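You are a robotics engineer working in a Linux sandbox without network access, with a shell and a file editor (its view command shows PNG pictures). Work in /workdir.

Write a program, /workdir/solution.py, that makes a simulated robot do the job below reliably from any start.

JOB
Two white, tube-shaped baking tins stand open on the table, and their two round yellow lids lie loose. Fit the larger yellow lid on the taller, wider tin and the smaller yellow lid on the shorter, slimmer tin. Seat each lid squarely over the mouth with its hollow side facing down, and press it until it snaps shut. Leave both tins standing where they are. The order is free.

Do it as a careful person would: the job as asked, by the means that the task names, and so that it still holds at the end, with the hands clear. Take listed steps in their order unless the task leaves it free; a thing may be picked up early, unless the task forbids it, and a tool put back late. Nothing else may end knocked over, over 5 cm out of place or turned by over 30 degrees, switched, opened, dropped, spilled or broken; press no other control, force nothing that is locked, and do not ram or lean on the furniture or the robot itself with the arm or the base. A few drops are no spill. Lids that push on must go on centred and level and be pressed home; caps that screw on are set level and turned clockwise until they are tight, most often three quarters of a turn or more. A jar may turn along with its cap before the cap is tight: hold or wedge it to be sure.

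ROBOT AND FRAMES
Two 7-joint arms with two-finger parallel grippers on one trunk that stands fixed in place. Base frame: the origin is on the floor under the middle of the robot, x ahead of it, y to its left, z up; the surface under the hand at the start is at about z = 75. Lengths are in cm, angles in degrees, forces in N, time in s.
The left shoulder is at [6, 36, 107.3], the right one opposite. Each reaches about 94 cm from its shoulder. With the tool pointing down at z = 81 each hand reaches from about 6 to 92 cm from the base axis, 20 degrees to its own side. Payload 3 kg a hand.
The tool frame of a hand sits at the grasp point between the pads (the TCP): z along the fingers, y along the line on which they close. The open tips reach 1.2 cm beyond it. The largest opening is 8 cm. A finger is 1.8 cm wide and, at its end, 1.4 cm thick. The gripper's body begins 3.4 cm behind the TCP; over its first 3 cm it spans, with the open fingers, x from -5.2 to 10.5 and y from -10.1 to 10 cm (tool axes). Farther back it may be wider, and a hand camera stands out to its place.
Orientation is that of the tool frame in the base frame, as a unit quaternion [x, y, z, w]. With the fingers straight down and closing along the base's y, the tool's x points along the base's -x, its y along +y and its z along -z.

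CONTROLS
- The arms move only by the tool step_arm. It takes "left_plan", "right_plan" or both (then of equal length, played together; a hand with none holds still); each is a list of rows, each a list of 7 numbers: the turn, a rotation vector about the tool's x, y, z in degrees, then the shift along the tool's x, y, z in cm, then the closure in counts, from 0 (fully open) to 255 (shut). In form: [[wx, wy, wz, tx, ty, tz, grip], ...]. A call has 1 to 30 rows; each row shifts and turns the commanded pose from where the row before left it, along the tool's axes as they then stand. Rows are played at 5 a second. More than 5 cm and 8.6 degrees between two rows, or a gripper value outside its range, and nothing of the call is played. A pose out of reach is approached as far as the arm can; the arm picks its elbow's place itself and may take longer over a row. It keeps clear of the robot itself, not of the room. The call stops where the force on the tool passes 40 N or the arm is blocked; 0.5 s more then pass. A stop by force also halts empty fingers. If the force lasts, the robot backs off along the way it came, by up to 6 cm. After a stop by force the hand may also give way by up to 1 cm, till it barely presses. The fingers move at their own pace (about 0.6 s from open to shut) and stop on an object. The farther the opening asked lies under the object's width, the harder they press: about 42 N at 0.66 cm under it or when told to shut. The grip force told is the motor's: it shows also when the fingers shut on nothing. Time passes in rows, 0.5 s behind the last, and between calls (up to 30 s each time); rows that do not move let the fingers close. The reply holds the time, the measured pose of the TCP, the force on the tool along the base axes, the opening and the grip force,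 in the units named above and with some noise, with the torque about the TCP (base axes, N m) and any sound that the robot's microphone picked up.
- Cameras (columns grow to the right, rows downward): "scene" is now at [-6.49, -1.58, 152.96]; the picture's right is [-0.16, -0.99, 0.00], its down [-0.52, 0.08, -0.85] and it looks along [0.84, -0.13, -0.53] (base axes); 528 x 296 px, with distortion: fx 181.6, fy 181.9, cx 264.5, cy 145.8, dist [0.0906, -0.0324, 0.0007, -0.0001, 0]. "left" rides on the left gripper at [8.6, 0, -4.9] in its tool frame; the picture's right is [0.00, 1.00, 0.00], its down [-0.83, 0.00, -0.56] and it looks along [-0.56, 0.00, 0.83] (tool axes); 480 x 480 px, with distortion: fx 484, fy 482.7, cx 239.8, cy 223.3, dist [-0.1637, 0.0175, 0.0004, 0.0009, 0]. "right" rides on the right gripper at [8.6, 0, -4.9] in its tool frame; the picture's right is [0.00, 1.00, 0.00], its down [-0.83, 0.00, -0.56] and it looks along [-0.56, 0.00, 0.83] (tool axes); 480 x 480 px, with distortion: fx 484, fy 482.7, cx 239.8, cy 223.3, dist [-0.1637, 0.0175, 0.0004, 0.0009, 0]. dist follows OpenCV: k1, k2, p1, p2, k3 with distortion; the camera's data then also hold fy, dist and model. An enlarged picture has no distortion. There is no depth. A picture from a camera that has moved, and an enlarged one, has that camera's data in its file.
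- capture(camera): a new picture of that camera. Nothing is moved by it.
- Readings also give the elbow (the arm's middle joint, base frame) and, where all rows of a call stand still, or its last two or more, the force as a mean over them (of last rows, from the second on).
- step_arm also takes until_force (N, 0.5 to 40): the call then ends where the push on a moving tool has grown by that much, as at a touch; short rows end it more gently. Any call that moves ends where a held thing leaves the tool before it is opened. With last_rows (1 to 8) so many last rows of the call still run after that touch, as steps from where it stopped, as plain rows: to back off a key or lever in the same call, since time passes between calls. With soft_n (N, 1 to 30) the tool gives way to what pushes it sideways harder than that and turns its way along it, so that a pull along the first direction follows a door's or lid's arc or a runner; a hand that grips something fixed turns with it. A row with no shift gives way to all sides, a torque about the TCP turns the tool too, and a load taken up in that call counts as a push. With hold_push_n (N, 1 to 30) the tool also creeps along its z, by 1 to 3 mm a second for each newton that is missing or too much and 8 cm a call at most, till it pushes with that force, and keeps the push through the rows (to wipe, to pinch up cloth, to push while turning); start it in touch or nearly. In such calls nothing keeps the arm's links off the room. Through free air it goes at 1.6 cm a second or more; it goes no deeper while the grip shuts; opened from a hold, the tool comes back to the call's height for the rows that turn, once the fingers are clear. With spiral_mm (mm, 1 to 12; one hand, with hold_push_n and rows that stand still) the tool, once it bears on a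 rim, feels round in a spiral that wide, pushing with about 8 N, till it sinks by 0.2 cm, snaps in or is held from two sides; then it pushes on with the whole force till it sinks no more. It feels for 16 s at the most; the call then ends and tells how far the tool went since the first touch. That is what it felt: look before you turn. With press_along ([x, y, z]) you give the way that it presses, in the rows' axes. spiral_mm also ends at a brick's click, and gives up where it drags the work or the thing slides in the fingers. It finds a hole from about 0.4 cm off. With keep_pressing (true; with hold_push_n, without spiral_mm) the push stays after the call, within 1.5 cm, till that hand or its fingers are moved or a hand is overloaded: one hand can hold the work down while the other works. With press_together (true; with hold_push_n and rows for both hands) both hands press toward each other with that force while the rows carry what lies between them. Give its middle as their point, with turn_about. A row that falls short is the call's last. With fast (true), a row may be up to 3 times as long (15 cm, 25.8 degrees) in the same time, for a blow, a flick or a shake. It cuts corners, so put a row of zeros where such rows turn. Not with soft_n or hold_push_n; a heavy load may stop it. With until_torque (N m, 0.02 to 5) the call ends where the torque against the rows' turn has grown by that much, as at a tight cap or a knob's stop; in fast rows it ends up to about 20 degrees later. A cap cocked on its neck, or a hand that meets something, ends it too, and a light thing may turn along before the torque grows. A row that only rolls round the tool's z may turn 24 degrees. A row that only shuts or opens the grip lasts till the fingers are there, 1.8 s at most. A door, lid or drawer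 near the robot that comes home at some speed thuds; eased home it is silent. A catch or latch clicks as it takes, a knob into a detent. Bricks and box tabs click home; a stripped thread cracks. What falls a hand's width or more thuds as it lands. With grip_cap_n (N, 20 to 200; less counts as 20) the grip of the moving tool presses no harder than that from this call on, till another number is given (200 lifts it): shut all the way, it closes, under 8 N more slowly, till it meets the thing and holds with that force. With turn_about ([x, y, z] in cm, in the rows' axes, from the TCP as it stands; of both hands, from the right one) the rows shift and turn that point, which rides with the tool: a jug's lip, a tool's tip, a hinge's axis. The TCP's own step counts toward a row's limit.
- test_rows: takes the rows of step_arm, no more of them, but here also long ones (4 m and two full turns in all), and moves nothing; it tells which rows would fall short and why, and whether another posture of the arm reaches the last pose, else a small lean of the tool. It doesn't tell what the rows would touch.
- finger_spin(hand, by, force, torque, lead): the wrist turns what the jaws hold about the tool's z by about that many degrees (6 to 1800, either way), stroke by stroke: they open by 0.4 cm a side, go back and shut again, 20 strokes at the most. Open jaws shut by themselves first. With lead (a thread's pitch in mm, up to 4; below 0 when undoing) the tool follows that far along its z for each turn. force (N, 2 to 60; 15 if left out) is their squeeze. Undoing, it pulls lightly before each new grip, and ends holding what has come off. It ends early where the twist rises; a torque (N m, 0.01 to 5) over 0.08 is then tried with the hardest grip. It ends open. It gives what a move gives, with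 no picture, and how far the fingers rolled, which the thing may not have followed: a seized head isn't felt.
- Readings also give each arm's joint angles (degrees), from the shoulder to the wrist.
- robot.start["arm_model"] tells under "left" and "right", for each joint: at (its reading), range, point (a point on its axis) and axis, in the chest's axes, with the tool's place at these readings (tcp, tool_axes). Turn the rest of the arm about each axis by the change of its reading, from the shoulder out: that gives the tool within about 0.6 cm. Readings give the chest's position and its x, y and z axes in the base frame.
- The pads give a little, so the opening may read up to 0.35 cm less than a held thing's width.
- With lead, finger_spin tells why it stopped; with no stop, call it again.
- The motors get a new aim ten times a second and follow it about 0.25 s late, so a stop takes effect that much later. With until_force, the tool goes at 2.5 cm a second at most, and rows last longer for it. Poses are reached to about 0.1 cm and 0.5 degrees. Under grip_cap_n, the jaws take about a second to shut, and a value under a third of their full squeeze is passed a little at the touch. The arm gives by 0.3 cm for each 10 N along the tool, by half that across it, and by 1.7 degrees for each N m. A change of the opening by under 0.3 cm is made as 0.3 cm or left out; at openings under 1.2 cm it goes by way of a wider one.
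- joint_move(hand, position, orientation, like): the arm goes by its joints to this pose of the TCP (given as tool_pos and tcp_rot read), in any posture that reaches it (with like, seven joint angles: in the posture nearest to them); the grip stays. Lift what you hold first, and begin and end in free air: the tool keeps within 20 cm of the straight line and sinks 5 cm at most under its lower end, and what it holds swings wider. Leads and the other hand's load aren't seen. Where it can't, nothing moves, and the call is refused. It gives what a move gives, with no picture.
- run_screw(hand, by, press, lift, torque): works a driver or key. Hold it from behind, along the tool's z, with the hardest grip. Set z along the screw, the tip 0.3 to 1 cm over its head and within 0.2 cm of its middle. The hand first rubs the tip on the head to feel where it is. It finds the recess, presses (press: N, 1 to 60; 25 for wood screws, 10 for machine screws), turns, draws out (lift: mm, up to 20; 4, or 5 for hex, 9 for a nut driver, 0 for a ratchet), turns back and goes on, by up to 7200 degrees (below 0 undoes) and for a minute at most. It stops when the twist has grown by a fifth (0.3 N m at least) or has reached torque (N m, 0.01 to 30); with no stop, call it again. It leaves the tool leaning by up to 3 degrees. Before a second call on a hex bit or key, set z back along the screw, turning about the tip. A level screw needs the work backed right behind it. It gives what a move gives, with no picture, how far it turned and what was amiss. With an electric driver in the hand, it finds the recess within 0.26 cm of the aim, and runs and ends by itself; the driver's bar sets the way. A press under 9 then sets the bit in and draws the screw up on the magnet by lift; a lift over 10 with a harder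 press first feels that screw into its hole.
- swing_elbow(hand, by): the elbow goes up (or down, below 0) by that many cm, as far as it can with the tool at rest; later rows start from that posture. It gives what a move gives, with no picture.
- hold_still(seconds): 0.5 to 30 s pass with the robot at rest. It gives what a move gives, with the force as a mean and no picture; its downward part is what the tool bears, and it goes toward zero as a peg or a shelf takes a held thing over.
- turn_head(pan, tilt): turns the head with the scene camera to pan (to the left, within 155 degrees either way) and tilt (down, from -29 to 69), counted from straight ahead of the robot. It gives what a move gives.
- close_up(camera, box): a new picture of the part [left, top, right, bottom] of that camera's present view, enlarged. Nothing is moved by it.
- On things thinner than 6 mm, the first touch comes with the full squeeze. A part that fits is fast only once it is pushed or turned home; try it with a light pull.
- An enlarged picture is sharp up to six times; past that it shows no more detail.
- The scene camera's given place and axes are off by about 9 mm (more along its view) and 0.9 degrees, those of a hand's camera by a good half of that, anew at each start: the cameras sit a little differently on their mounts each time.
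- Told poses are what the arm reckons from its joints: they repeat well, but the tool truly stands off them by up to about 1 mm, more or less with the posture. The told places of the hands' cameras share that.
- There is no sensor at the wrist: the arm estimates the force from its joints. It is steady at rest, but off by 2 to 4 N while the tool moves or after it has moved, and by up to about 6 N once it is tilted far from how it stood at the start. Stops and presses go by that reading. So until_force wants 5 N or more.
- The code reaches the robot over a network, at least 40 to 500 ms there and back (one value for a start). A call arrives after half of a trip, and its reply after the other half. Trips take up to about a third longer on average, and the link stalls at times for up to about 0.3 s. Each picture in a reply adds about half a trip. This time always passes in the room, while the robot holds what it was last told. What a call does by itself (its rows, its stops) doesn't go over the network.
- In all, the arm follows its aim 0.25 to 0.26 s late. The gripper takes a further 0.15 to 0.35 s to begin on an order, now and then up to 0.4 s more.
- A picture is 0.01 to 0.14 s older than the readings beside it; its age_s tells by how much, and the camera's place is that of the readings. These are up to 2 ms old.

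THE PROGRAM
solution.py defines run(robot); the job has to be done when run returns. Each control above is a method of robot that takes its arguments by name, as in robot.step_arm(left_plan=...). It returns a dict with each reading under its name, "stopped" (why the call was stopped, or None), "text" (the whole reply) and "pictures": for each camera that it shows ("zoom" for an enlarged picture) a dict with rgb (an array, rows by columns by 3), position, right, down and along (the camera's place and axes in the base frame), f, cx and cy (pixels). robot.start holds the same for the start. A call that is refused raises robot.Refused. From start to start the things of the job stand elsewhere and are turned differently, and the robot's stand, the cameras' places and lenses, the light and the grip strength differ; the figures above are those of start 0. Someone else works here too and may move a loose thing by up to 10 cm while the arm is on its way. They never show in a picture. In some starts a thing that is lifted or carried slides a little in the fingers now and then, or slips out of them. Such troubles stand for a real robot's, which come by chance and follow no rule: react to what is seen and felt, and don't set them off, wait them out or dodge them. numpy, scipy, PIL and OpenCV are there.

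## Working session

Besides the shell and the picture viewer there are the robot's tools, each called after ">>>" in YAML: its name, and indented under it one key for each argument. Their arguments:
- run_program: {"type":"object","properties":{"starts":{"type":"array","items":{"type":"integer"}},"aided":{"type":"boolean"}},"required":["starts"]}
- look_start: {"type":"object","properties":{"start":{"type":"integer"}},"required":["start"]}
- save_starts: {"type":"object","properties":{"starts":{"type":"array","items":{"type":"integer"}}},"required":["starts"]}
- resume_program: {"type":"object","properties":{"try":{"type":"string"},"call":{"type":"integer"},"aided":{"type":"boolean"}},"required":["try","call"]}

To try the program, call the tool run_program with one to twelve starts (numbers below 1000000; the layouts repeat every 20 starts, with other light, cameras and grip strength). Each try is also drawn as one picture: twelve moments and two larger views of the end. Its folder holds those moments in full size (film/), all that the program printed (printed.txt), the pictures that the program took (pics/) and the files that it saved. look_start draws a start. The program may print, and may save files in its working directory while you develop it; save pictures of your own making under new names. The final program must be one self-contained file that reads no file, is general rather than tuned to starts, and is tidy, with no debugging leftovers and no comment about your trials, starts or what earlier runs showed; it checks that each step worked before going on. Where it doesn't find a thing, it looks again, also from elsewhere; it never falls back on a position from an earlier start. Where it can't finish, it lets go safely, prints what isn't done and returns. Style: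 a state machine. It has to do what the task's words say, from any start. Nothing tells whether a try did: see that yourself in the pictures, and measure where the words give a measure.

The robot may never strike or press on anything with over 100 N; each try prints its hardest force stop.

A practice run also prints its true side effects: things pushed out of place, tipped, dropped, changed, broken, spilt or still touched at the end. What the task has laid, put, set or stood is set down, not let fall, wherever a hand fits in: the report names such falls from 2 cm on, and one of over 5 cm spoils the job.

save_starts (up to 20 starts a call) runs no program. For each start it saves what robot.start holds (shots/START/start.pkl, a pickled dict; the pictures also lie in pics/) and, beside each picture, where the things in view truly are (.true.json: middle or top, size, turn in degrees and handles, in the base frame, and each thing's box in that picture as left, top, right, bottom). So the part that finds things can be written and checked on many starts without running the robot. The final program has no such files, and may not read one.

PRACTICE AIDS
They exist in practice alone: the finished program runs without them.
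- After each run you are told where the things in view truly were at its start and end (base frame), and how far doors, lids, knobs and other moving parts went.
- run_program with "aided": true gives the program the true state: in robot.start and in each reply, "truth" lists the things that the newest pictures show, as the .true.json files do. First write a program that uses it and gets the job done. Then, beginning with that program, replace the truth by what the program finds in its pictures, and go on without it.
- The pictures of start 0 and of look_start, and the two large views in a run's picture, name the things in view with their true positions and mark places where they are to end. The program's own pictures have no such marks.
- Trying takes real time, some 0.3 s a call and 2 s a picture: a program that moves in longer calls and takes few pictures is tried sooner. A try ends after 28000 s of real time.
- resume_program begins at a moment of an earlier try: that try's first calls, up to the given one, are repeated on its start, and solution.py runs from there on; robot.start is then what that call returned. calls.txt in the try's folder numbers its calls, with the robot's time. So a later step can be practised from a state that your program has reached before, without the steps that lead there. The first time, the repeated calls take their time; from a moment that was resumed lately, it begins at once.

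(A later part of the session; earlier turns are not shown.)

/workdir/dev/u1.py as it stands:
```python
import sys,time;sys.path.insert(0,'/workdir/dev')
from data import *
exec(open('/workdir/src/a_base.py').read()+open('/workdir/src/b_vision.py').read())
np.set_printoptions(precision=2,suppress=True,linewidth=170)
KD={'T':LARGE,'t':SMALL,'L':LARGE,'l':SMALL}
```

```bash
cd /workdir && cat src/d_job.py
```

```text
# ---------------------------------------------------------------- the job

WORKSPACE = np.array([66.0, 0.0, TABLE]), (36.0, 62.0)      # its middle, and how far it extends in x and y
HOVER = 3.0             # a held lid waits this high over the rim
HOOK_TILT = 7.0         # the near side of a lid goes on first, lower by this angle
HOOK_GAP = 0.15         # it passes the rim this far outside
HOOK_DEPTH = 0.35
LEVEL = 6.0             # a lid that leans less than this can be pressed home


class State(Enum):
    CHOOSE = auto()
    SURVEY = auto()
    SEARCH = auto()
    PLAN = auto()
    MEASURE_TIN = auto()
    MEASURE_LID = auto()
    GRASP = auto()
    CARRY = auto()
    FOLLOW_TIN = auto()
    SEAT = auto()
    INSPECT = auto()
    NUDGE = auto()
    PRESS = auto()
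    DRAG = auto()
    FLIP = auto()
    PUT_DOWN = auto()
    RECOVER = auto()
    GIVE_UP = auto()
    FINISH = auto()
    DONE = auto()


VISITS = {State.SURVEY: 14, State.SEARCH: 4, State.MEASURE_TIN: 8, State.MEASURE_LID: 20, State.GRASP: 12,
          State.CARRY: 16, State.NUDGE: 12, State.PRESS: 5, State.DRAG: 6, State.FLIP: 4, State.RECOVER: 12}


class Job:
    """Each state is a method that does one step, checks it and gives the next state."""

    def __init__(self, robot):
        self.robot = robot
        self.arms = [Arm(robot, "left"), Arm(robot, "right")]
        self.waiting = [LARGE, SMALL]   # the large tin first: the small lid could fall into it
        self.closed = []
        self.tins = {}                  # the middle of each mouth, as last seen
        self.measured = {}              # for a tin, the arm whose camera has measured it
        self.kind = self.lid = None
        self.held = None                # the lid's middle and axis in the tool frame
        self.origin = None              # the pose in which it was picked up
        self.visits = Counter()
        self.ruled_out = []             # places where a closer look found nothing
        self.obstacles = []

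    def run(self):
        state = State.CHOOSE
        while state is not State.DONE:
            self.visits[state] += 1
            if self.visits[state] > VISITS.get(state, np.inf):
                state = State.GIVE_UP
            try:
                state = getattr(self, state.name.lower())()
            except (Interrupted, self.robot.Refused) as trouble:
                print(f"{state.name}: {trouble}")
                self.arm.aim_here()
                state = {State.GIVE_UP: State.CHOOSE, State.FINISH: State.DONE}.get(state, State.RECOVER)
        for kind in (LARGE, SMALL):
            print(f"The {kind.name} lid", "is pressed home." if kind in self.closed else "is NOT fitted.")

    # ------------------------------------------------------------ helpers

    @property
    def tin(self):
        return self.tins[self.kind]

    def posts(self, own_tin=True):
        """What the hand has to keep clear of; a tin that only the head has seen gets more room."""
        return self.obstacles + [Post(centre, kind.lid + (0 if kind in self.measured else 2.0), kind.rim + 0.5)
                                 for kind, centre in self.tins.items() if own_tin or kind is not self.kind]

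    def easiest(self, poses_for, towards, turns, tilts, opening=8.0, own_tin=True):
        """Of the poses for each yaw and tilt, the first that are all in reach and clear, or None."""
        bearing, posts = self.arm.bearing(towards), self.posts(own_tin)
        for turn, tilt in sorted(product(turns, tilts), key=lambda pair: abs(pair[0]) + 4 * pair[1]):
            poses = poses_for(bearing + turn, tilt)
            if all(map(self.arm.reaches, poses)) and all(clearance(p, opening, posts) > 0.5 for p in poses):
                return poses
        return None

    def stand_to_see(self, target, distance, turn=0.0, angle=31.0, least_tilt=0):
        poses = [viewing(target, self.arm.bearing(target) + turn, tilt, distance, angle)
                 for tilt in range(least_tilt, 46, 3)]
        pose = next(filter(self.arm.reaches, poses), None)
        if pose is not None:
            self.arm.closure = OPEN
            self.arm.travel(pose)
        return pose is not None

    def lid_is_on_tin(self):
        return apart(self.lid, self.tin) < 4.5 and self.lid[2] > self.kind.rim - 3

    def holding(self):
        return self.held is not None and self.arm.squeeze > 4 and abs(self.arm.width - 2 * self.kind.skirt) < 0.8

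    def rule_out(self, what, place):
        self.ruled_out.append((what, place))

    def allowed(self, what, place):
        return not any(what == other and apart(place, spot) < 3 for other, spot in self.ruled_out)

    def note_tins(self, view, centre, span):
        """Take the open tins that a view shows into the picture of the table."""
        for kind in (LARGE, SMALL):
            others = [place for other, place in self.tins.items() if other is not kind]
            known = self.tins.get(kind)
            found = [(score, place) for score, place in find_tins(view, kind, centre, span)
                     if score > 0.55 and self.allowed("tin", place) and all(apart(place, o) > 5.5 for o in others)
                     and (known is None or apart(place, known) < 15)]
            if found and kind not in self.closed:
                place = max(found, key=lambda candidate: candidate[0])[1]
                if known is None or apart(place, known) > 4:
                    self.tins[kind] = place
                    self.measured.pop(kind, None)

    def note_lid(self, view, slack):
        """Take the present lid's pose from a view; tell whether it showed."""
        lids = [lid for lid in find_lids(view, self.kind, self.tins.values(), slack) if self.allowed("lid", lid.pose)]
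        self.lid = lids[0].pose if lids else None
        return bool(lids)

    def head_view(self):
        """An enlarged picture of the workspace from the head."""
        self.robot.turn_head(pan=0, tilt=45)
        view = View(self.robot.capture(camera="scene")["pictures"]["scene"])
        middle, (_, half_width) = WORKSPACE
        size = np.array(view.rgb.shape[1::-1]) - 1.0
        half = size / size[0] * min(half_width * view.scale(middle) * 1.1, size[0] / 2)
        centre = np.clip(view.project(middle), half, size - half)
        box = np.r_[centre - half, centre + half].tolist()
        return View(self.robot.close_up(camera="scene", box=box)["pictures"]["zoom"])

    # ------------------------------------------------------------ finding

    def choose(self):
        if not self.waiting:
            return State.FINISH
        self.kind = self.waiting.pop(0)
        self.visits.clear()
        self.ruled_out.clear()
        for arm in self.arms:
            arm.snapped = False
        return State.SURVEY

    def survey(self):
        """Find tins and lid roughly with the head's camera."""
        for self.arm in self.arms:
            self.arm.park()
        view = self.head_view()
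        self.note_tins(view, *WORKSPACE)
        return State.PLAN if self.note_lid(view, 2.5) and self.kind in self.tins else State.SEARCH

    def search(self):
        """Look over the table from above with the hands' cameras for what the head doesn't see."""
        middle, _ = WORKSPACE
        spots = [middle + [x, y, 0] for x in (-18, 0, 18) for y in (-50, -25, 0, 25, 50)]
        if self.kind in self.tins:
            spots.sort(key=lambda spot: apart(spot, self.tin))
            spots.insert(0, at_height(self.tin, TABLE))
        self.ruled_out.clear()
        for spot in spots:
            self.take_arm(spot)
            if self.stand_to_see(spot, 44, angle=25):
                view = self.arm.look()
                self.note_tins(view, spot, (20, 25))
                if (self.lid is not None or self.note_lid(view, 2.0)) and self.kind in self.tins:
                    return State.PLAN
        return State.SURVEY

    def take_arm(self, *places):
        """Work on with the arm that is nearest to these places, the other one aside."""
        nearest = min(self.arms, key=lambda arm: max(apart(place, arm.shoulder) for place in places))
        if nearest is not self.arm:
            self.arm.park()
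            self.arm = nearest

    def plan(self):
        self.take_arm(self.lid, self.tin)
        if self.lid_is_on_tin():
            return State.INSPECT
        return State.MEASURE_LID if self.measured.get(self.kind) is self.arm else State.MEASURE_TIN

    def measure_tin(self):
        """See the mouth from several sides: that gives its place, and how the camera sits on the hand."""
        kind, arm = self.kind, self.arm
        mouths, centre = [], self.tin
        for turn, tilt, distance, angle in ((0, 9, 30, 31), (50, 0, 21, 31), (-50, 0, 21, 31), (0, 0, 17, 38)):
            if not self.stand_to_see(centre, distance, turn, angle, tilt):
                continue
            if mouths:
                mouth = fit_mouth(arm.look_closely(centre, kind.radius + 1.5), kind, centre, 1.5, (0.96, 1.0, 1.04))
            else:
                mouth = fit_mouth(arm.look(), kind, centre, 12.0, (0.95, 1.0, 1.05))
                if mouth is None or label_score(mouth.view, kind, mouth.centre) < 0.3:
                    self.rule_out("tin", self.tins.pop(kind))
                    self.measured.pop(kind, None)
                    return State.SURVEY
            if mouth is not None:
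                mouths.append(mouth)
                mount, centre, misfit = calibrate(mouths, kind)
                self.tins[kind] = centre
                if misfit > 0.06:
                    return State.MEASURE_TIN
                arm.mount = mount
        if len(mouths) < 3:
            return State.MEASURE_TIN
        self.measured[kind] = arm
        return State.MEASURE_LID

    def measure_lid(self):
        """See the lid from above and decide how to take it."""
        expected = self.lid
        if not self.stand_to_see(expected[:3], 29):
            return State.GIVE_UP
        if not self.note_lid(self.arm.look(), 1.2):
            self.rule_out("lid", expected)
            return State.SURVEY
        if apart(self.lid, expected) > 4:
            return State.PLAN
        if self.lid_is_on_tin():
            return State.INSPECT
        return State.GRASP if lean_of(self.lid) < LEVEL and self.grasp_poses() else State.DRAG

    # ------------------------------------------------------------ taking the lid to the tin

    def grasp_poses(self):
        """The poses from which the lid is approached and in which it is held, or None."""
        top = self.lid[:3] + LID_HEIGHT / 2 * UP

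        def poses_for(yaw, tilt):
            if self.kind is LARGE:
                return [Pose(top + (TIP - 0.35) * UP - back * heading(yaw), yaw, tilt) for back in (2.7, 1.15)]
            pads = bringing([0, 0, 0.55], top, yaw, tilt)
            return [pads.at(bringing(lowest_tip(tilt), top - (LID_HEIGHT - 0.25) * UP, yaw, tilt).place[2])]

        return self.easiest(poses_for, top, range(-120, 121, 10), [0] if self.kind is LARGE else [0, 6, 12, 18])

    def grasp(self):
        """Feel the lid's top, take hold of it and check the hold."""
        arm, kind = self.arm, self.kind
        hold = self.grasp_poses()[-1]
        arm.travel(hold.at(TRAVEL))
        arm.descend(hold.shifted(5.5 * UP))
        view, expected = arm.look(), self.lid
        lid = fit_lid(view, view.yellowness(), kind, expected, [1, 1, 0.3, 3, 3], reaches=(0.8, 0.4, 0.2, 0.1))
        if lid.support < 0.55 or apart(lid.pose, expected) > 1:
            return State.MEASURE_LID
        self.lid = lid.pose
        top = self.feel_top(hold.yaw, hold.tilt)
        if top is None:
            return State.FLIP
        self.lid = np.r_[self.lid[:2], top - LID_HEIGHT / 2, 0, 0]
        poses = self.grasp_poses()
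        if poses is None or abs(poses[-1].yaw - hold.yaw) > 15:
            return State.MEASURE_LID
        if kind is LARGE:
            self.take_by_crown(*poses)
        else:
            self.take_by_skirt(*poses)
        self.held = arm.rotation.T @ (self.lid[:3] - arm.place), arm.rotation.T @ UP
        self.origin = arm.aim
        if self.holding():
            return State.CARRY
        self.let_go()
        return State.MEASURE_LID

    def feel_top(self, yaw, tilt):
        """The height of the lid's top by touch, or None where the fingers sink into its hollow."""
        arm = self.arm
        tip = lowest_tip(tilt)
        pose = bringing(tip, self.lid[:3] + LID_HEIGHT / 2 * UP - 0.8 * heading(yaw), yaw, tilt)
        arm.closure = 200
        arm.move(pose.shifted(1.0 * UP), step=1.0)
        touched = arm.move(pose.shifted(-1.0 * UP), step=0.2, until_force=5)
        top = (arm.place + arm.rotation @ tip)[2]
        arm.move(pose.shifted(1.0 * UP))
        return top if touched and top > self.lid[2] + 0.2 else None

    def take_by_crown(self, approach, hold):
        """The large lid is wider than the jaws, but its crown is not: they slide up to it and rest on its shoulder."""
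        arm = self.arm
        arm.closure = OPEN
        arm.move(approach.shifted(1.2 * UP), step=0.5)
        arm.move(approach.shifted(0.2 * UP), step=0.4)
        hold = hold.shifted(-0.7 * arm.error[2] * UP)
        arm.move(hold.shifted(0.2 * UP), step=0.3)
        arm.move(hold.shifted(-0.15 * UP))
        arm.grip(16)
        arm.grip(16)

    def take_by_skirt(self, hold):
        arm = self.arm
        arm.grip(OPEN)
        arm.move(hold.shifted(2.5 * UP))
        arm.descend(hold.shifted(-arm.error), step=0.5)
        arm.grip(60)
        arm.grip(60)

    def let_go(self):
        self.arm.grip(OPEN)
        self.held = None
        self.arm.move(self.arm.aim.shifted(3 * UP), step=1.5)

    def seating(self, yaw, lean, outside, height):
        """The pose that holds the lid at a lean, its near edge this far outside the rim and this high over it."""
        centre, axis = self.held
        backward = np.array([1.0, 0, 0]) - axis[0] * axis
        edge = centre + self.kind.radius * backward / np.linalg.norm(backward) - LID_HEIGHT / 2 * axis
        tilt = lean - np.degrees(np.arctan2(axis[0], -axis[2]))
        return bringing(edge, self.tin - (self.kind.radius + outside) * heading(yaw) + height * UP, yaw, tilt)

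    def hook_way(self):
        """The yaw and the lid's lean for putting it on, or None."""
        for turn, lean in sorted(product(range(-120, 121, 10), np.arange(HOOK_TILT, 24, 1.0)),
                                 key=lambda pair: abs(pair[0]) + 4 * pair[1]):
            yaw = self.arm.bearing(self.tin) + turn
            poses = [self.seating(yaw, lean, -0.3, height) for height in (HOVER, -1.3)]
            if all(map(self.arm.reaches, poses)) and clearance(poses[1], 8.0, self.posts(own_tin=False)) > 0.5:
                return yaw, lean
        return None

    def carry(self):
        """Bring the lid over the tin and see both in one picture, till they are in line."""
        arm = self.arm
        way = self.hook_way()
        if way is None:
            return State.PUT_DOWN
        hover = self.seating(*way, HOOK_GAP, HOVER)
        if apart(hover.place, arm.place) > 2:
            level = max(hover.place[2], LARGE.rim + 5.5)
            arm.move(arm.aim.at(level), hover.at(level), step=3.0)
        arm.move(hover, step=2.0)
        view = arm.look()
        lid = self.see_held_lid(view)
        if lid is None or not self.holding():
            return State.RECOVER
        self.held = arm.rotation.T @ (lid[:3] - arm.place), arm.rotation.T @ axis_of(lid)
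        hidden = cv2.convexHull(view.project(posed(lid_points(self.kind) * 1.06, lid)).astype(np.int32))
        clear = cv2.fillConvexPoly(np.ones(view.rgb.shape[:2], np.float32), hidden, 0)
        mouth = fit_mouth(view, self.kind, self.tin, 1.5, clear=clear)
        if mouth is None:
            return State.FOLLOW_TIN
        self.tins[self.kind] = mouth.centre
        return State.SEAT if apart(self.seating(*way, HOOK_GAP, HOVER).place, hover.place) < 1.0 else State.CARRY

    def see_held_lid(self, view):
        """The pose of the lid in the fingers, where it may have slid, or None."""
        arm, yellow = self.arm, view.yellowness()
        centre, axis = self.held
        prior = pose_from(arm.place + arm.rotation @ centre, arm.rotation @ axis)
        spread = [0.6, 0.6, 0.3, 3, 3]
        fits = [fit_lid(view, yellow, self.kind, prior, spread, reaches=(0.8, 0.4, 0.2, 0.1, 0.1))]
        fits += [fit_patch(view, yellow, self.kind, border, prior, [1, 1, 1, 10, 10])
                 for border in yellow_patches(view, yellow)[:1]]
        best = fits[0] if fits[0].support > fits[-1].support - 0.1 else fits[-1]
        return best.pose if best.support > 0.5 and np.linalg.norm(best.pose[:3] - prior[:3]) < 3 else None

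    def follow_tin(self):
        """The tin isn't under the lid: draw back with the lid and find the tin with the head."""
        arm, before = self.arm, self.tin
        arm.travel(self.origin.at(TRAVEL))
        self.note_tins(self.head_view(), before, (16, 16))
        if apart(self.tin, before) > 1:
            way = self.hook_way()
            if way is not None:
                arm.travel(self.seating(*way, HOOK_GAP, 8.0))
                view = arm.look()
                mouth = fit_mouth(view, self.kind, self.tin, 4.0, clear=1 - view.yellowness())
                if mouth is not None:
                    self.tins[self.kind] = mouth.centre
                    self.measured[self.kind] = arm
                    return State.CARRY
        self.measured.pop(self.kind, None)
        return State.PUT_DOWN

    def seat(self):
        """Hook the lid's near side over the rim, draw it up to the neck, level it and let it down."""
        arm = self.arm
        way = self.hook_way()
        if way is None:
            return State.PUT_DOWN
        yaw, lean = way
        arm.move(self.seating(yaw, lean, HOOK_GAP, 0.6), step=1.0)
        trim = -arm.error
        hook = [self.seating(yaw, lean, outside, -HOOK_DEPTH).shifted(trim) for outside in (HOOK_GAP, -0.15)]
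        levelling = [self.seating(yaw, angle, -0.15, -HOOK_DEPTH).shifted(trim) for angle in np.arange(lean, 0, -1.0)]
        levelling = list(filter(arm.reaches, levelling))
        if not arm.move(*hook, *levelling, step=0.2, turn=1.5, until_force=6) and len(levelling) >= lean:
            arm.move(self.seating(yaw, 0, -0.1, -1.0).shifted(trim), step=0.2, until_force=6)
        self.let_go()
        return State.INSPECT

    def put_down(self):
        """Set the lid down where it came from."""
        arm = self.arm
        arm.travel(self.origin.at(TRAVEL))
        arm.move(self.origin.shifted(0.1 * UP), step=0.5, until_force=6)
        self.let_go()
        return State.SURVEY

    # ------------------------------------------------------------ closing the tin

    def see_lid_on_tin(self):
        """Take the lid's pose from a look at the tin's top; tell whether it is there."""
        if not self.stand_to_see(self.tin, 24, least_tilt=6):
            return False
        return self.note_lid(self.arm.look_closely(self.tin, self.kind.lid + 3.5), 2.0) and self.lid_is_on_tin()

    def inspect(self):
        if not self.see_lid_on_tin():
            return State.SURVEY
        if lean_of(self.lid) > LEVEL or self.lid[2] > self.kind.rim + 0.3:
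            return State.NUDGE
        self.tins[self.kind] = at_height(self.lid, self.kind.rim)
        if self.arm.snapped:
            self.closed.append(self.kind)
            return State.CHOOSE
        return State.PRESS

    def nudge(self):
        """A lid that hangs on one side: push that side in and up with the fingertips, till the other drops."""
        arm, kind, lid = self.arm, self.kind, self.lid
        beyond, rise = ((0.25, 1.0), (0.4, 1.4), (0.25, 0.0), (0.5, 0.5))[(self.visits[State.NUDGE] - 1) % 4]
        axis = axis_of(lid)
        low = heading(yaw_of(axis if lean_of(lid) > LEVEL else lid[:3] - self.tin))
        outward = low - (low @ axis) * axis
        outward /= np.linalg.norm(outward)
        shoulder, bead = (lid[:3] + kind.lid * outward + height * axis for height in (0.6, -0.9))
        neck = min(self.tin @ low, bead @ low - kind.lid + 0.1)
        self.tins[kind] = at_height(lid[:3] + (neck - lid[:3] @ low) * low, kind.rim)

        def poses_for(yaw, tilt):
            half = 0.9 if abs(heading(yaw) @ low) > 0.7 else 1.4
            start = shoulder + (half + 0.6) * low + (TIP - 1.3) * UP
            end = at_height(self.tin + (kind.lid + half - beyond) * low, start[2] + rise)
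            return [Pose(place, yaw, tilt) for place in (start, start - 0.7 * low, end)]

        turn = (yaw_of(low) - arm.bearing(self.tin) + 45) % 90 - 45
        poses = self.easiest(poses_for, self.tin, (turn, turn - 90, turn + 90), range(0, 42, 2), 0.0, own_tin=False)
        if poses is None:
            return State.GIVE_UP
        start, contact, end = poses
        arm.closure = SHUT
        arm.travel(start.at(kind.rim + 5))
        if not arm.move(start, step=0.5, until_force=8):
            arm.move(contact, end, step=0.15, until_force=8)
        arm.move(arm.aim.shifted(0.8 * low), step=0.4)
        return State.INSPECT

    def press(self):
        """Press on the middle of the lid with shut fingers till it snaps."""
        arm = self.arm
        top = self.lid[:3] + LID_HEIGHT / 2 * UP

        def poses_for(yaw, tilt):
            return [bringing(lowest_tip(tilt), top + height * UP, yaw, tilt) for height in (0.8, -1.8)]

        poses = self.easiest(poses_for, top, range(-90, 91, 15), range(0, 42, 2), 0.0, own_tin=False)
        if poses is None:
            return State.GIVE_UP
        above, below = poses
        arm.closure = SHUT
        arm.travel(above.shifted(3 * UP))
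        arm.descend(above)
        arm.move(below, step=0.1, until_force=min(27 + 3 * self.visits[State.PRESS], 36))
        arm.move(above, step=1.0)
        return State.INSPECT

    # ------------------------------------------------------------ mishaps

    def drag(self):
        return State.GIVE_UP

    def flip(self):
        return State.GIVE_UP

    def recover(self):
        """After an unexpected stop: go on with a lid that is still held, else draw back and look again."""
        arm = self.arm
        arm.play([[0, 0, 0, 0, 0, 0, arm.closure]] * 2)
        if self.holding():
            return State.PUT_DOWN
        self.let_go()
        return State.SURVEY

    def give_up(self):
        print(f"Giving up on the {self.kind.name} lid.")
        if self.holding():
            self.put_down()
        return State.CHOOSE

    def finish(self):
        for self.arm in self.arms:
            self.arm.closure = OPEN
            self.arm.park()
        return State.DONE


def run(robot):
    Job(robot).run()
```

```bash
cd /workdir && cat dev/wrap.py dev/build.sh dev/show.sh dev/u5.py dev/e16.py; ls dev runs
```

```text
# ======== dev wrapper
import builtins,pickle,traceback
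OUT=open('out.txt','w')
def print(*a): builtins.print(*a,file=OUT,flush=True)
np.set_printoptions(precision=2,suppress=True,linewidth=170)
def _things(T):
    out={}
    if not T: return out
    if isinstance(T,dict):
        L=[]
        for v in T.values():
            if isinstance(v,list): L+=v
            elif isinstance(v,dict): L+=v.get('things',[])
        T=L
    for t in T:
        if 'size' not in t: continue
        if t['name']=='cocoa tin': out['T']=t
        if 'powder tin' in t['name']: out['t']=t
        if t['name']=='lid' and max(t['size'])>8.3: out['L']=t
        if t['name']=='lid' and 6.6<max(t['size'])<7.1: out['l']=t
    return out
class Spy:
    def __init__(s,robot):
        s.r=robot;s.start=robot.start;s.Refused=robot.Refused;s.log=[];s.state='';s.n=0;s.T={};s.notes=[];s.last=robot.start
    def __getattr__(s,name):
        def call(**k):
            r=getattr(s.r,name)(**k);s.n+=1
            if 'left_tool_pos' in r: s.last=r
            if name in('capture','close_up'):
                s.T.update(_things(r.get('truth')))
                s.log.append(dict(tag=f'{len(s.log):02d}{s.state}',cam=k['camera'],pic=list(r['pictures'].values())[-1] if name=='close_up' else r['pictures'][k['camera']],truth=r.get('truth'),state={a:b for a,b in s.last.items() if a not in('pictures','truth','text')}))
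            for l in r['text'].split('\n'):
                if l.startswith('heard'): s.notes.append(l[7:30])
            if r.get('stopped'): s.notes.append('touch' if 'asked' in r['stopped'] else r['stopped'][17:70])
            return r
        return call
def _wrap(st):
    f=getattr(Job,st.name.lower(),None)
    if f is None: return
    def g(self):
        sp=self.robot;sp.state=st.name;n0=sp.n;nxt=None
        try:
            nxt=f(self);return nxt
        finally:
            k=self.kind;a=self.arm;tk,lk=('T','L') if k is LARGE else ('t','l');x=''
            if st.name in('SURVEY','SEARCH','MEASURE_TIN','CARRY','FOLLOW_TIN') and k in self.tins:
                x+=f' tin {self.tin[:2]}'+(f' e{self.tin[:2]-sp.T[tk]["centre"][:2]}' if tk in sp.T else '')
            if st.name in('SURVEY','SEARCH','MEASURE_LID','GRASP','INSPECT') and self.lid is not None:
                x+=f' lid {self.lid[:3]} {lean_of(self.lid):.0f}'+(f' e{self.lid[:3]-sp.T[lk]["centre"]} {sp.T[lk]["tilt"]}' if lk in sp.T and st.name!='SURVEY' else '')
            if st.name in('GRASP','CARRY') and self.held is not None:
                x+=f' held {self.held[0]} {np.degrees(self.held[1][:2]).round(1)} w{a.width} g{a.squeeze} y{a.aim.yaw:.0f} t{a.aim.tilt:.0f}'
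                if st.name=='CARRY' and lk in sp.T: x+=f' e{a.rotation.T@(a.place+a.rotation@self.held[0]-sp.T[lk]["centre"])} {sp.T[lk]["tilt"]}'
            if st.name not in('CHOOSE','PLAN'): print(f'{n0}/{len(sp.log)} {tk}{a.side[0]} {st.name}>{nxt and nxt.name}{x}',*sp.notes)
            sp.notes.clear()
    setattr(Job,st.name.lower(),g)
for _s in State: _wrap(_s)
def run(robot):
    sp=Spy(robot)
    try: Job(sp).run()
    except Exception: print(traceback.format_exc())
    print('time',sp.last['time'])
    pickle.dump(sp.log,open('log.pkl','wb'))
    for e in sp.log: cv2.imwrite(e['tag']+'.png',e['pic']['rgb'][:,:,::-1])
cd /workdir; cat src/a_base.py src/b_vision.py src/c_arm.py src/d_job.py > final.py
if [ "$1" = final ]; then cp final.py solution.py; else cat final.py dev/wrap.py $1 > solution.py; fi
python3 -m py_compile solution.py; python3 -m pyflakes final.py 2>/dev/null; wc -l final.py
for d in /workdir/runs/$1_*; do echo "== $(basename $d)"; sed -e 's/the force on the tool changed by as much as was asked; the.*/force/' -e 's/stopped in row//' -e 's/; the commanded.*//' -e 's/the held thing left the tool/LOST/' $d/out.txt | cut -c1-${2:-130}; done
from u1 import *
def bare_table(view):
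    xs,ys=np.arange(20,111.),np.arange(-80,81.)
    px=view.project(np.stack(np.broadcast_arrays(xs[:,None],ys[None,:],TABLE),-1))
    red,green,blue=np.moveaxis(sample(cv2.GaussianBlur(view.rgb,(0,0),1),px),-1,0)
    warm=(red>green-5)&(red-blue>0.08*red)
    wood=(warm|(red>250))&(red>0.6*np.median(red[warm]))&(sample(view.yellowness(),px)<0.3)&view.shows(px)
    return ~cv2.morphologyEx((~wood).astype(np.uint8),cv2.MORPH_OPEN,np.ones((2,2))).astype(bool),sample(view.rgb,px)
ims=[]
for d in D24:
    b,rgb=bare_table(View(load(d)['scenez']['pic']));im=rgb[:,:,::-1].copy();im[~b]=im[~b]*.4+[150,0,0];ims.append(cv2.resize(im[::-1,::-1].astype(np.uint8),None,fx=3,fy=3,interpolation=0))
cv2.imwrite('/tmp/m.png',np.vstack([np.hstack(ims[i:i+3]) for i in range(0,12,3)]))
def run(robot):
    b=B(robot)
    h='left' if abs(robot.start['left_tool_pos'][1])<34 and robot.start['left_width']<7.9 or robot.start['right_width']>7.9 and robot.start['right_tool_pos'][2]>100 else 'right'
    sg=1 if h=='left' else -1
    b.setgrip(h,0);park(b,'right' if h=='left' else 'left')
    b.go(h,[63,18 if sg>0 else -12,104],ori(0,0,False));S=things(b.snap(h,'f0'));print(h,{k:(v['centre'],v['tilt']) for k,v in S.items()})
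    lk=next(k for k in 'Ll' if k in S and S[k]['tilt']>90);rl=4.3 if lk=='L' else 3.4
    spot=np.array([64,30. if sg>0 else -9,75])
    for it in range(2):
        lc=np.array(S[lk]['centre']);yaw=sg*45;t0=22
        b.go(h,*viewpose(lc,yaw,0,24));things(b.snap(h,f'f1{it}'))
        R=ori(yaw,t0,False);t=np.radians(t0);s=dirv(yaw+90*sg)
        tip=lc+s*(rl-.15);tip[2]=75.55
        p=tip-R@[.85,0,1.15];p[:2]=(tip-R@[0,0,.7])[:2]
        b.go(h,p+[0,0,4],R,grip=185);chk(b,b.go(h,p,R,step=.5,until_force=8),'down')
        r=b.setgrip(h,255,grip_cap_n=40);r=b.setgrip(h,255);S=things(b.snap(h,f'f2{it}'));print('pinch',r[h+'_width'],r[h+'_grip_force'],S.get(lk) and (S[lk]['centre'],S[lk]['tilt']))
        off=R.T@(lc-b.pose(h)[0])
        chk(b,b.go(h,p+[0,0,6],R),'lift')
        yaw=100 if sg>0 else -60;R1=ori(yaw,t0,False);R2=ori(yaw,t0-91,False)
        chk(b,b.go(h,spot+[0,0,9]-R1@off,R1),'carry')
        chk(b,b.go(h,spot+[0,0,rl+2]-R2@off,R2),'turn');S=things(b.snap(h,f'f3{it}'));print('turned',S.get(lk) and (S[lk]['centre'],S[lk]['tilt']),b.last[h+'_joint angles'])
        r=chk(b,b.go(h,spot+[0,0,rl-.15]-R2@off,R2,step=.2,until_force=6),'set');S=see(b,h);print('set',S.get(lk) and (S[lk]['centre'],S[lk]['tilt']),r[h+'_force'])
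        b.setgrip(h,185);b.setgrip(h,185);S=see(b,h);print('open',S.get(lk) and (S[lk]['centre'],S[lk]['tilt']))
        b.go(h,b.cmd[h][0]-R2[:,2]*3.5,R2,step=1);b.go(h,b.cmd[h][0]+[0,0,10],R2)
        R3=ori(yaw,0,False);d=dirv(yaw)
        b.go(h,spot+[0,0,2*rl+6]-3.5*d,R3,grip=255);S=things(b.snap(h,f'f4{it}'));print('stand',S.get(lk) and (S[lk]['centre'],S[lk]['tilt']))
        b.go(h,spot+[0,0,2*rl-.3]-3.5*d,R3,step=2);b.go(h,spot+[0,0,2*rl-.3]+1.5*d,R3,step=.7)
        b.go(h,spot+[0,0,20],ori(yaw,0,False),grip=0);S=things(b.snap(h,f'f5{it}'));print('end',S.get(lk) and (S[lk]['centre'],S[lk]['tilt']))
        if lk not in S or S[lk]['tilt']<10: break
    b.dump()
dev:
build.sh
data.py
e1.py
e10.py
e11.py
e12.py
e13.py
e14.py
e15.py
e16.py
e17.py
e18.py
e2.py
e3.py
e4.py
e5.py
e6.py
e7.py
e8.py
e9.py
kin.py
lib0.py
lib1.py
mont.py
show.sh
t1.py
t2.py
t3.py
t4.py
t5.py
t6.py
t7.py
t8.py
u1.py
u2.py
u3.py
u4.py
u5.py
v0.py
wrap.py
x1.py
x2.py
x3.py

runs:
002_start0
003_start0
004_start0
005_start0
005_start19
005_start3
005_start5
005_start6
005_start9
006_start0
006_start5
006_start6
006_start9
007_start0
008_start0
008_start5
008_start6
008_start9
009_start0
009_start12
009_start16
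009_start19
009_start20
009_start23
009_start25
009_start3
009_start4
009_start5
009_start6
009_start9
010_start16
010_start24
010_start25
010_start26
010_start29
010_start3
010_start4
010_start43
010_start44
010_start5
010_start6
010_start9
011_start0
012_start0
012_start12
013_start40
013_start46
014_start0
014_start12
014_start46
015_start0
015_start46
016_start0
016_start46
017_start0
018_start46
019_start40
020_start6
021_start9
022_start6
023_start9
024_start61
024_start62
024_start63
024_start64
024_start65
024_start67
024_start70
024_start73
024_start74
024_start77
024_start78
024_start79
025_start6
025_start64
025_start65
025_start77
025_start79
025_start9
026_start80
026_start85
027_start6
027_start64
027_start65
027_start77
027_start79
027_start9
028_start64
028_start79
028_start80
028_start83
029_start0
```

```bash
cd /workdir && bash dev/build.sh final && bash dev/show.sh 027 170 | head -120
```

```text
1053 final.py
== 027_start6
0/2 Tr SURVEY>PLAN tin [87.25  5.  ] e[ 0.55 -0.7 ] lid [66.61 20.43 75.71] 0
5/9 Tl MEASURE_TIN>MEASURE_LID tin [86.67  5.66] e[-0.03 -0.04]
16/10 Tl MEASURE_LID>GRASP lid [64.9  21.   76.12] 0 e[-0.1  -0.    0.22] 0
18/11 Tl GRASP>CARRY lid [64.96 20.95 75.9 ] 0 e[-0.04 -0.05  0.  ] 0 held [-1.06 -0.02  1.78] [0. 0.] w7.7 g21.8 y-14 t0 touch
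30/12 Tl CARRY>SEAT tin [86.67  5.67] e[-0.03 -0.03] held [-1.94 -0.03  1.84] [ 0.9 -0.6] w7.7 g21.5 y-21 t16 e[ 0.01 -0.03  0.1 ] 16
33/12 Tl SEAT>INSPECT
37/14 Tl INSPECT>NUDGE lid [86.36  5.72 87.99] 17 e[ 0.06  0.02 -0.01] 17
Giving up on the large lid.
40/14 Tl GIVE_UP>CHOOSE
40/14 Tr FINISH>DONE
The large lid is NOT fitted.
The small lid is NOT fitted.
time 73.5
== 027_start64
0/2 Tr SURVEY>PLAN tin [66.   6.5] e[-0.8 -0.9] lid [44.31 29.55 76.22] 0
5/9 Tl MEASURE_TIN>MEASURE_LID tin [66.8   7.33] e[ 0.   -0.07]
16/10 Tl MEASURE_LID>GRASP lid [44.87 30.93 76.19] 0 e[-0.13 -0.07  0.29] 0
18/11 Tl GRASP>CARRY lid [44.93 30.97 75.95] 0 e[-0.07 -0.03  0.05] 0 held [-1.17  0.05  1.78] [-0.5 -0.1] w7.87 g15.6 y-7 t0 touch
30/12 Tl CARRY>SEAT tin [66.84  7.31] e[ 0.04 -0.09] held [-1.57 -0.07  1.8 ] [ 0.6 -0.2] w7.87 g16.5 y-25 t7 e[-0.03 -0.03 -0.05] 8
33/12 Tl SEAT>INSPECT
38/14 Tl INSPECT>SURVEY
41/16 Tr SURVEY>PLAN tin [66.84  7.31] e[-0.06  0.01] lid [49.19 39.75 76.31] 0 thud
45/17 Tl MEASURE_LID>GRASP lid [49.98 41.36 76.21] 0 e[-0.12 -0.14  0.31] 0
47/18 Tl GRASP>CARRY lid [50.07 41.41 76.  ] 0 e[-0.03 -0.09  0.1 ] 0 held [-1.14  0.04  1.74] [0.3 0.1] w7.87 g15.6 y7 t0 touch
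59/18 Tl CARRY>None tin [66.84  7.31] e[-0.06  0.01] held [-1.14  0.04  1.74] [0.3 0.1] w7.46 g0.0 y1 t1 e[ -3.52  -6.78 -15.77] 0 thud (left hand): LOST; the comman
CARRY:  9 (left hand): LOST
60/18 Tl RECOVER>SURVEY
63/20 Tr SURVEY>PLAN tin [66.84  7.31] e[-0.06  0.01] lid [49.27 37.07 76.39] 0
67/21 Tl MEASURE_LID>GRASP lid [50.1  38.66 76.23] 0 e[-0.2  -0.04  0.33] 0
69/22 Tl GRASP>None lid [50.17 38.71 75.98] 0 e[-0.13  0.01  0.08] 0 touch (left hand): the force on the tool passed its limit a
GRASP:  1 (left hand): the force on the tool passed its limit at 40 N (the readings are from after the stop)
79/22 Tl RECOVER>SURVEY
82/24 Tr SURVEY>PLAN tin [66.84  7.31] e[-0.06  0.01] lid [49.37 37.01 76.44] 0
86/25 Tl MEASURE_LID>GRASP lid [50.23 38.64 76.19] 0 e[-0.17 -0.06  0.29] 0
Giving up on the large lid.
88/25 Tl GIVE_UP>CHOOSE
88/25 Tr FINISH>DONE
The large lid is NOT fitted.
The small lid is NOT fitted.
time 135.3
== 027_start65
0/2 Tr SURVEY>PLAN tin [89.75 11.  ] e[ 1.75 -0.2 ] lid [67.   25.73 75.7 ] 0
5/9 Tl MEASURE_TIN>MEASURE_LID tin [88.02 11.16] e[ 0.02 -0.04]
16/10 Tl MEASURE_LID>GRASP lid [64.87 26.   76.17] 0 e[-0.13  0.    0.27] 0
18/11 Tl GRASP>CARRY lid [64.97 26.01 75.91] 0 e[-0.03  0.01  0.01] 0 held [-1.05 -0.04  1.8 ] [-0.1  0. ] w7.78 g17.6 y-10 t0 touch
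30/12 Tl CARRY>SEAT tin [88.08 11.17] e[ 0.08 -0.03] held [-1.81 -0.01  1.79] [ 0.2 -0.3] w7.78 g17.7 y-17 t14 e[-0.08 -0.02 -0.03] 14
33/12 Tl SEAT>INSPECT
37/14 Tl INSPECT>PRESS lid [88.03 11.13 87.21] 0 e[ 0.03 -0.07  0.11] 0
Giving up on the large lid.
40/14 Tl GIVE_UP>CHOOSE
40/14 Tr FINISH>DONE
The large lid is NOT fitted.
The small lid is NOT fitted.
time 62.1
== 027_start77
0/2 Tr SURVEY>PLAN tin [57.    9.25] e[1.2  1.65] lid [66.09 27.8  76.12] 0
5/9 Tl MEASURE_TIN>MEASURE_LID tin [55.8   7.62] e[0.   0.02]
16/10 Tl MEASURE_LID>GRASP lid [64.89 26.02 76.1 ] 0 e[-0.11  0.02  0.2 ] 0
18/11 Tl GRASP>CARRY lid [64.92 26.02 75.92] 0 e[-0.08  0.02  0.02] 0 held [-1.1   0.07  1.8 ] [0. 0.] w7.8 g19.5 y-10 t0 touch
30/12 Tl CARRY>SEAT tin [55.76  7.6 ] e[-0.04  0.  ] held [-1.7  -0.03  1.86] [-0.3  0.8] w7.8 g19.1 y-30 t7 e[ 0.04 -0.02  0.07] 7
33/12 Tl SEAT>INSPECT
38/14 Tl INSPECT>PRESS lid [55.82  7.56 87.2 ] 0 e[0.02 0.06 0.1 ] 0
Giving up on the large lid.
41/14 Tl GIVE_UP>CHOOSE
41/14 Tr FINISH>DONE
The large lid is NOT fitted.
The small lid is NOT fitted.
time 62.8
== 027_start79
0/2 Tr SURVEY>PLAN tin [81.75 -6.  ] e[-2.65 -0.2 ] lid [58.91 15.32 75.54] 0
5/9 Tr MEASURE_TIN>MEASURE_LID tin [84.35 -5.82] e[-0.05 -0.02]
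16/10 Tr MEASURE_LID>GRASP lid [59.86 15.96 76.1 ] 0 e[-0.14 -0.04  0.2 ] 0
18/11 Tr GRASP>CARRY lid [59.94 15.94 75.87] 0 e[-0.06 -0.06 -0.03] 0 held [-1.11 -0.05  1.8 ] [-0.4 -0. ] w7.82 g17.9 y44 t0 touch
30/11 Tr CARRY>None tin [84.35 -5.82] e[-0.05 -0.02] held [-1.11 -0.05  1.8 ] [-0.4 -0. ] w7.54 g0.1 y44 t-0 e[  0.23  -0.05 -10.07] 0 (right hand): LOST; the comma
CARRY:  4 (right hand): LOST
31/11 Tr RECOVER>SURVEY
34/13 Tr SURVEY>PLAN tin [84.35 -5.82] e[-0.05 -0.02] lid [59.1  15.85 75.59] 0
38/14 Tr MEASURE_LID>GRASP lid [60.09 16.51 76.11] 0 e[-0.11 -0.09  0.21] 0
40/15 Tr GRASP>CARRY lid [60.18 16.53 75.85] 0 e[-0.02 -0.07 -0.05] 0 held [-1.16  0.02  1.8 ] [-0.4 -0. ] w7.86 g16.9 y44 t0 touch
52/16 Tr CARRY>SEAT tin [84.37 -5.81] e[-0.03 -0.01] held [-1.41 -0.03  1.81] [-1.3  0.1] w7.85 g18.1 y21 t9 e[-0.01 -0.01 -0.03] 8
55/16 Tr SEAT>INSPECT
59/18 Tr INSPECT>PRESS lid [84.34 -5.73 87.24] 0 e[-0.06 -0.03  0.14] 0
Giving up on the large lid.
62/18 Tr GIVE_UP>CHOOSE
62/18 Tr FINISH>DONE
The large lid is NOT fitted.
The small lid is NOT fitted.
time 98.5
== 027_start9
0/2 Tr SURVEY>PLAN tin [84.    2.25] e[1.1  0.65] lid [64.91 21.95 76.25] 0
5/9 Tl MEASURE_TIN>MEASURE_LID tin [82.89  1.61] e[-0.01  0.01]
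16/10 Tl MEASURE_LID>GRASP lid [64.89 21.03 76.06] 0 e[-0.11  0.03  0.16] 0
18/11 Tl GRASP>CARRY lid [64.98 21.02 75.95] 0 e[-0.02  0.02  0.05] 0 held [-1.01  0.03  1.82] [-0.3  0. ] w7.76 g20.8 y-14 t0 touch
30/12 Tl CARRY>SEAT tin [82.88  1.64] e[-0.02  0.04] held [-1.75  0.03  1.93] [1.  0.7] w7.76 g20.6 y-24 t10 e[-0.02  0.01  0.11] 11
33/12 Tl SEAT>INSPECT
37/14 Tl INSPECT>PRESS lid [82.9   1.6  87.17] 0 e[-0.   -0.    0.07] 0
Giving up on the large lid.
40/14 Tl GIVE_UP>CHOOSE
40/14 Tr FINISH>DONE
The large lid is NOT fitted.
The small lid is NOT fitted.
time 60.8
```

View /workdir/start0/pics/000_scene.png

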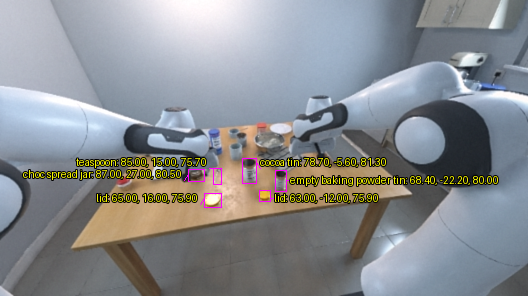

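>>> run_program:
  starts: [101,102,107,108]

```text
start 101: the program ran to its end; ended at 139 s after 95 calls; force stops 0; side effects: none; picture: runs/030_start101/film.png
truly, at the start (base frame, cm): cocoa tin middle [57.8, 6.9, 81.3], turned 173.0 degrees; empty baking powder tin middle [54.6, -26.5, 80.0], turned 155.0 degrees; lid middle [60.0, 21.0, 75.9], turned -90.0 degrees; lid middle [58.0, -7.0, 75.9], turned -90.0 degrees; lid middle [82.0, 32.0, 85.3], turned -80.0 degrees; teaspoon middle [80.0, 20.0, 75.7], turned -15.0 degrees; choc spread jar middle [82.0, 32.0, 80.5], turned -80.0 degrees
truly, at the end (base frame, cm): cocoa tin middle [57.9, 6.8, 81.3], turned 171.0 degrees; empty baking powder tin middle [54.7, -26.5, 80.0], turned 154.0 degrees; lid middle [54.7, -26.5, 84.5], turned -118.0 degrees
The large lid is pressed home.
The small lid is pressed home.

start 102: the program ran to its end; ended at 139 s after 93 calls; force stops 0; side effects: none; picture: runs/030_start102/film.png
truly, at the start (base frame, cm): cocoa tin middle [64.1, 14.0, 81.3], turned 89.0 degrees; empty baking powder tin middle [64.3, -24.7, 80.0], turned 15.0 degrees; lid middle [70.0, 26.0, 75.9], turned -90.0 degrees; lid middle [68.0, -2.0, 75.9], turned -90.0 degrees
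truly, at the end (base frame, cm): cocoa tin middle [64.2, 14.0, 81.3], turned 89.0 degrees; empty baking powder tin middle [64.3, -24.7, 80.0], turned 15.0 degrees
CARRY: stopped in row 12 (right hand): the held thing left the tool; the commanded pose is now the measured one
Giving up on the small lid.
The large lid is pressed home.
The small lid is NOT fitted.

start 107: the program ran to its end; ended at 132 s after 95 calls; force stops 0; side effects: none; picture: runs/030_start107/film.png
truly, at the start (base frame, cm): cocoa tin middle [66.5, -0.5, 81.3], turned 99.0 degrees; empty baking powder tin middle [65.1, -35.7, 80.0], turned 103.0 degrees; lid middle [63.0, -12.0, 75.9], turned -90.0 degrees
truly, at the end (base frame, cm): cocoa tin middle [66.5, -0.5, 81.3], turned 99.0 degrees; empty baking powder tin middle [65.1, -35.7, 80.0], turned 103.0 degrees; lid middle [65.1, -35.7, 84.5], turned -132.0 degrees
The large lid is pressed home.
The small lid is pressed home.

start 108: the program ran to its end; ended at 146 s after 95 calls; force stops 0; side effects: none; picture: runs/030_start108/film.png
truly, at the start (base frame, cm): cocoa tin middle [63.9, -2.2, 81.3], turned 164.0 degrees; empty baking powder tin middle [61.9, -28.3, 80.0], turned -59.0 degrees; lid middle [65.0, 16.0, 75.9], turned -90.0 degrees; lid middle [63.0, -12.0, 75.9], turned -90.0 degrees
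truly, at the end (base frame, cm): cocoa tin middle [64.0, -2.3, 81.3], turned 165.0 degrees; empty baking powder tin middle [61.9, -28.3, 80.0], turned -59.0 degrees; lid middle [61.9, -28.3, 84.5], turned -155.0 degrees
The large lid is pressed home.
The small lid is pressed home.
```

View /workdir/runs/030_start102/film.png

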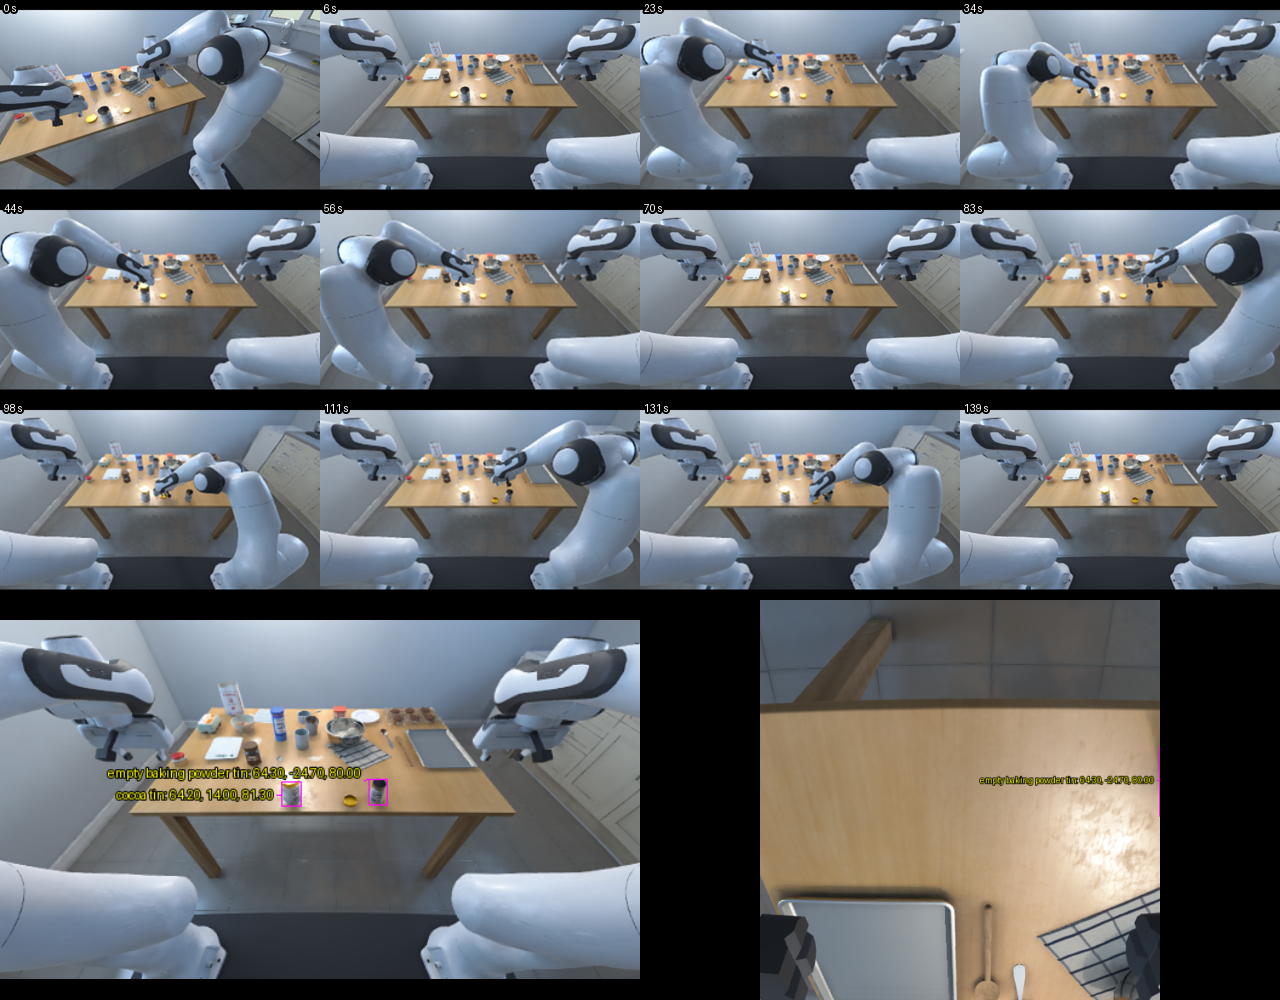

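```bash
cd /workdir && ls runs/030_start102/pics | tail -12; tail -32 runs/030_start102/calls.txt | cut -c1-150
```

```text
079_right.json
079_right.png
083_right.json
083_right.png
101_scene.json
101_scene.png
102_zoom.json
102_zoom.png
104_right.json
104_right.png
108_right.json
108_right.png
62 82.8 s capture
63 83.0 s close_up
64 84.9 s step_arm
65 85.0 s capture
66 86.1 s step_arm
67 93.1 s step_arm
68 93.2 s capture
69 95.9 s step_arm
70 98.1 s step_arm
71 98.9 s step_arm
72 100.3 s step_arm
73 101.1 s step_arm
74 102.9 s step_arm
75 104.8 s step_arm
76 105.8 s step_arm
77 108.7 s step_arm
78 109.7 s step_arm
79 111.1 s step_arm
80 112.3 s step_arm
81 115.8 s step_arm
82 116.9 s turn_head
83 117.0 s capture
84 117.2 s close_up
85 120.8 s step_arm
86 120.9 s capture
87 123.4 s step_arm
88 129.7 s step_arm
89 129.8 s capture
90 131.0 s step_arm
91 133.8 s step_arm
92 134.6 s step_arm
93 138.7 s step_arm
```

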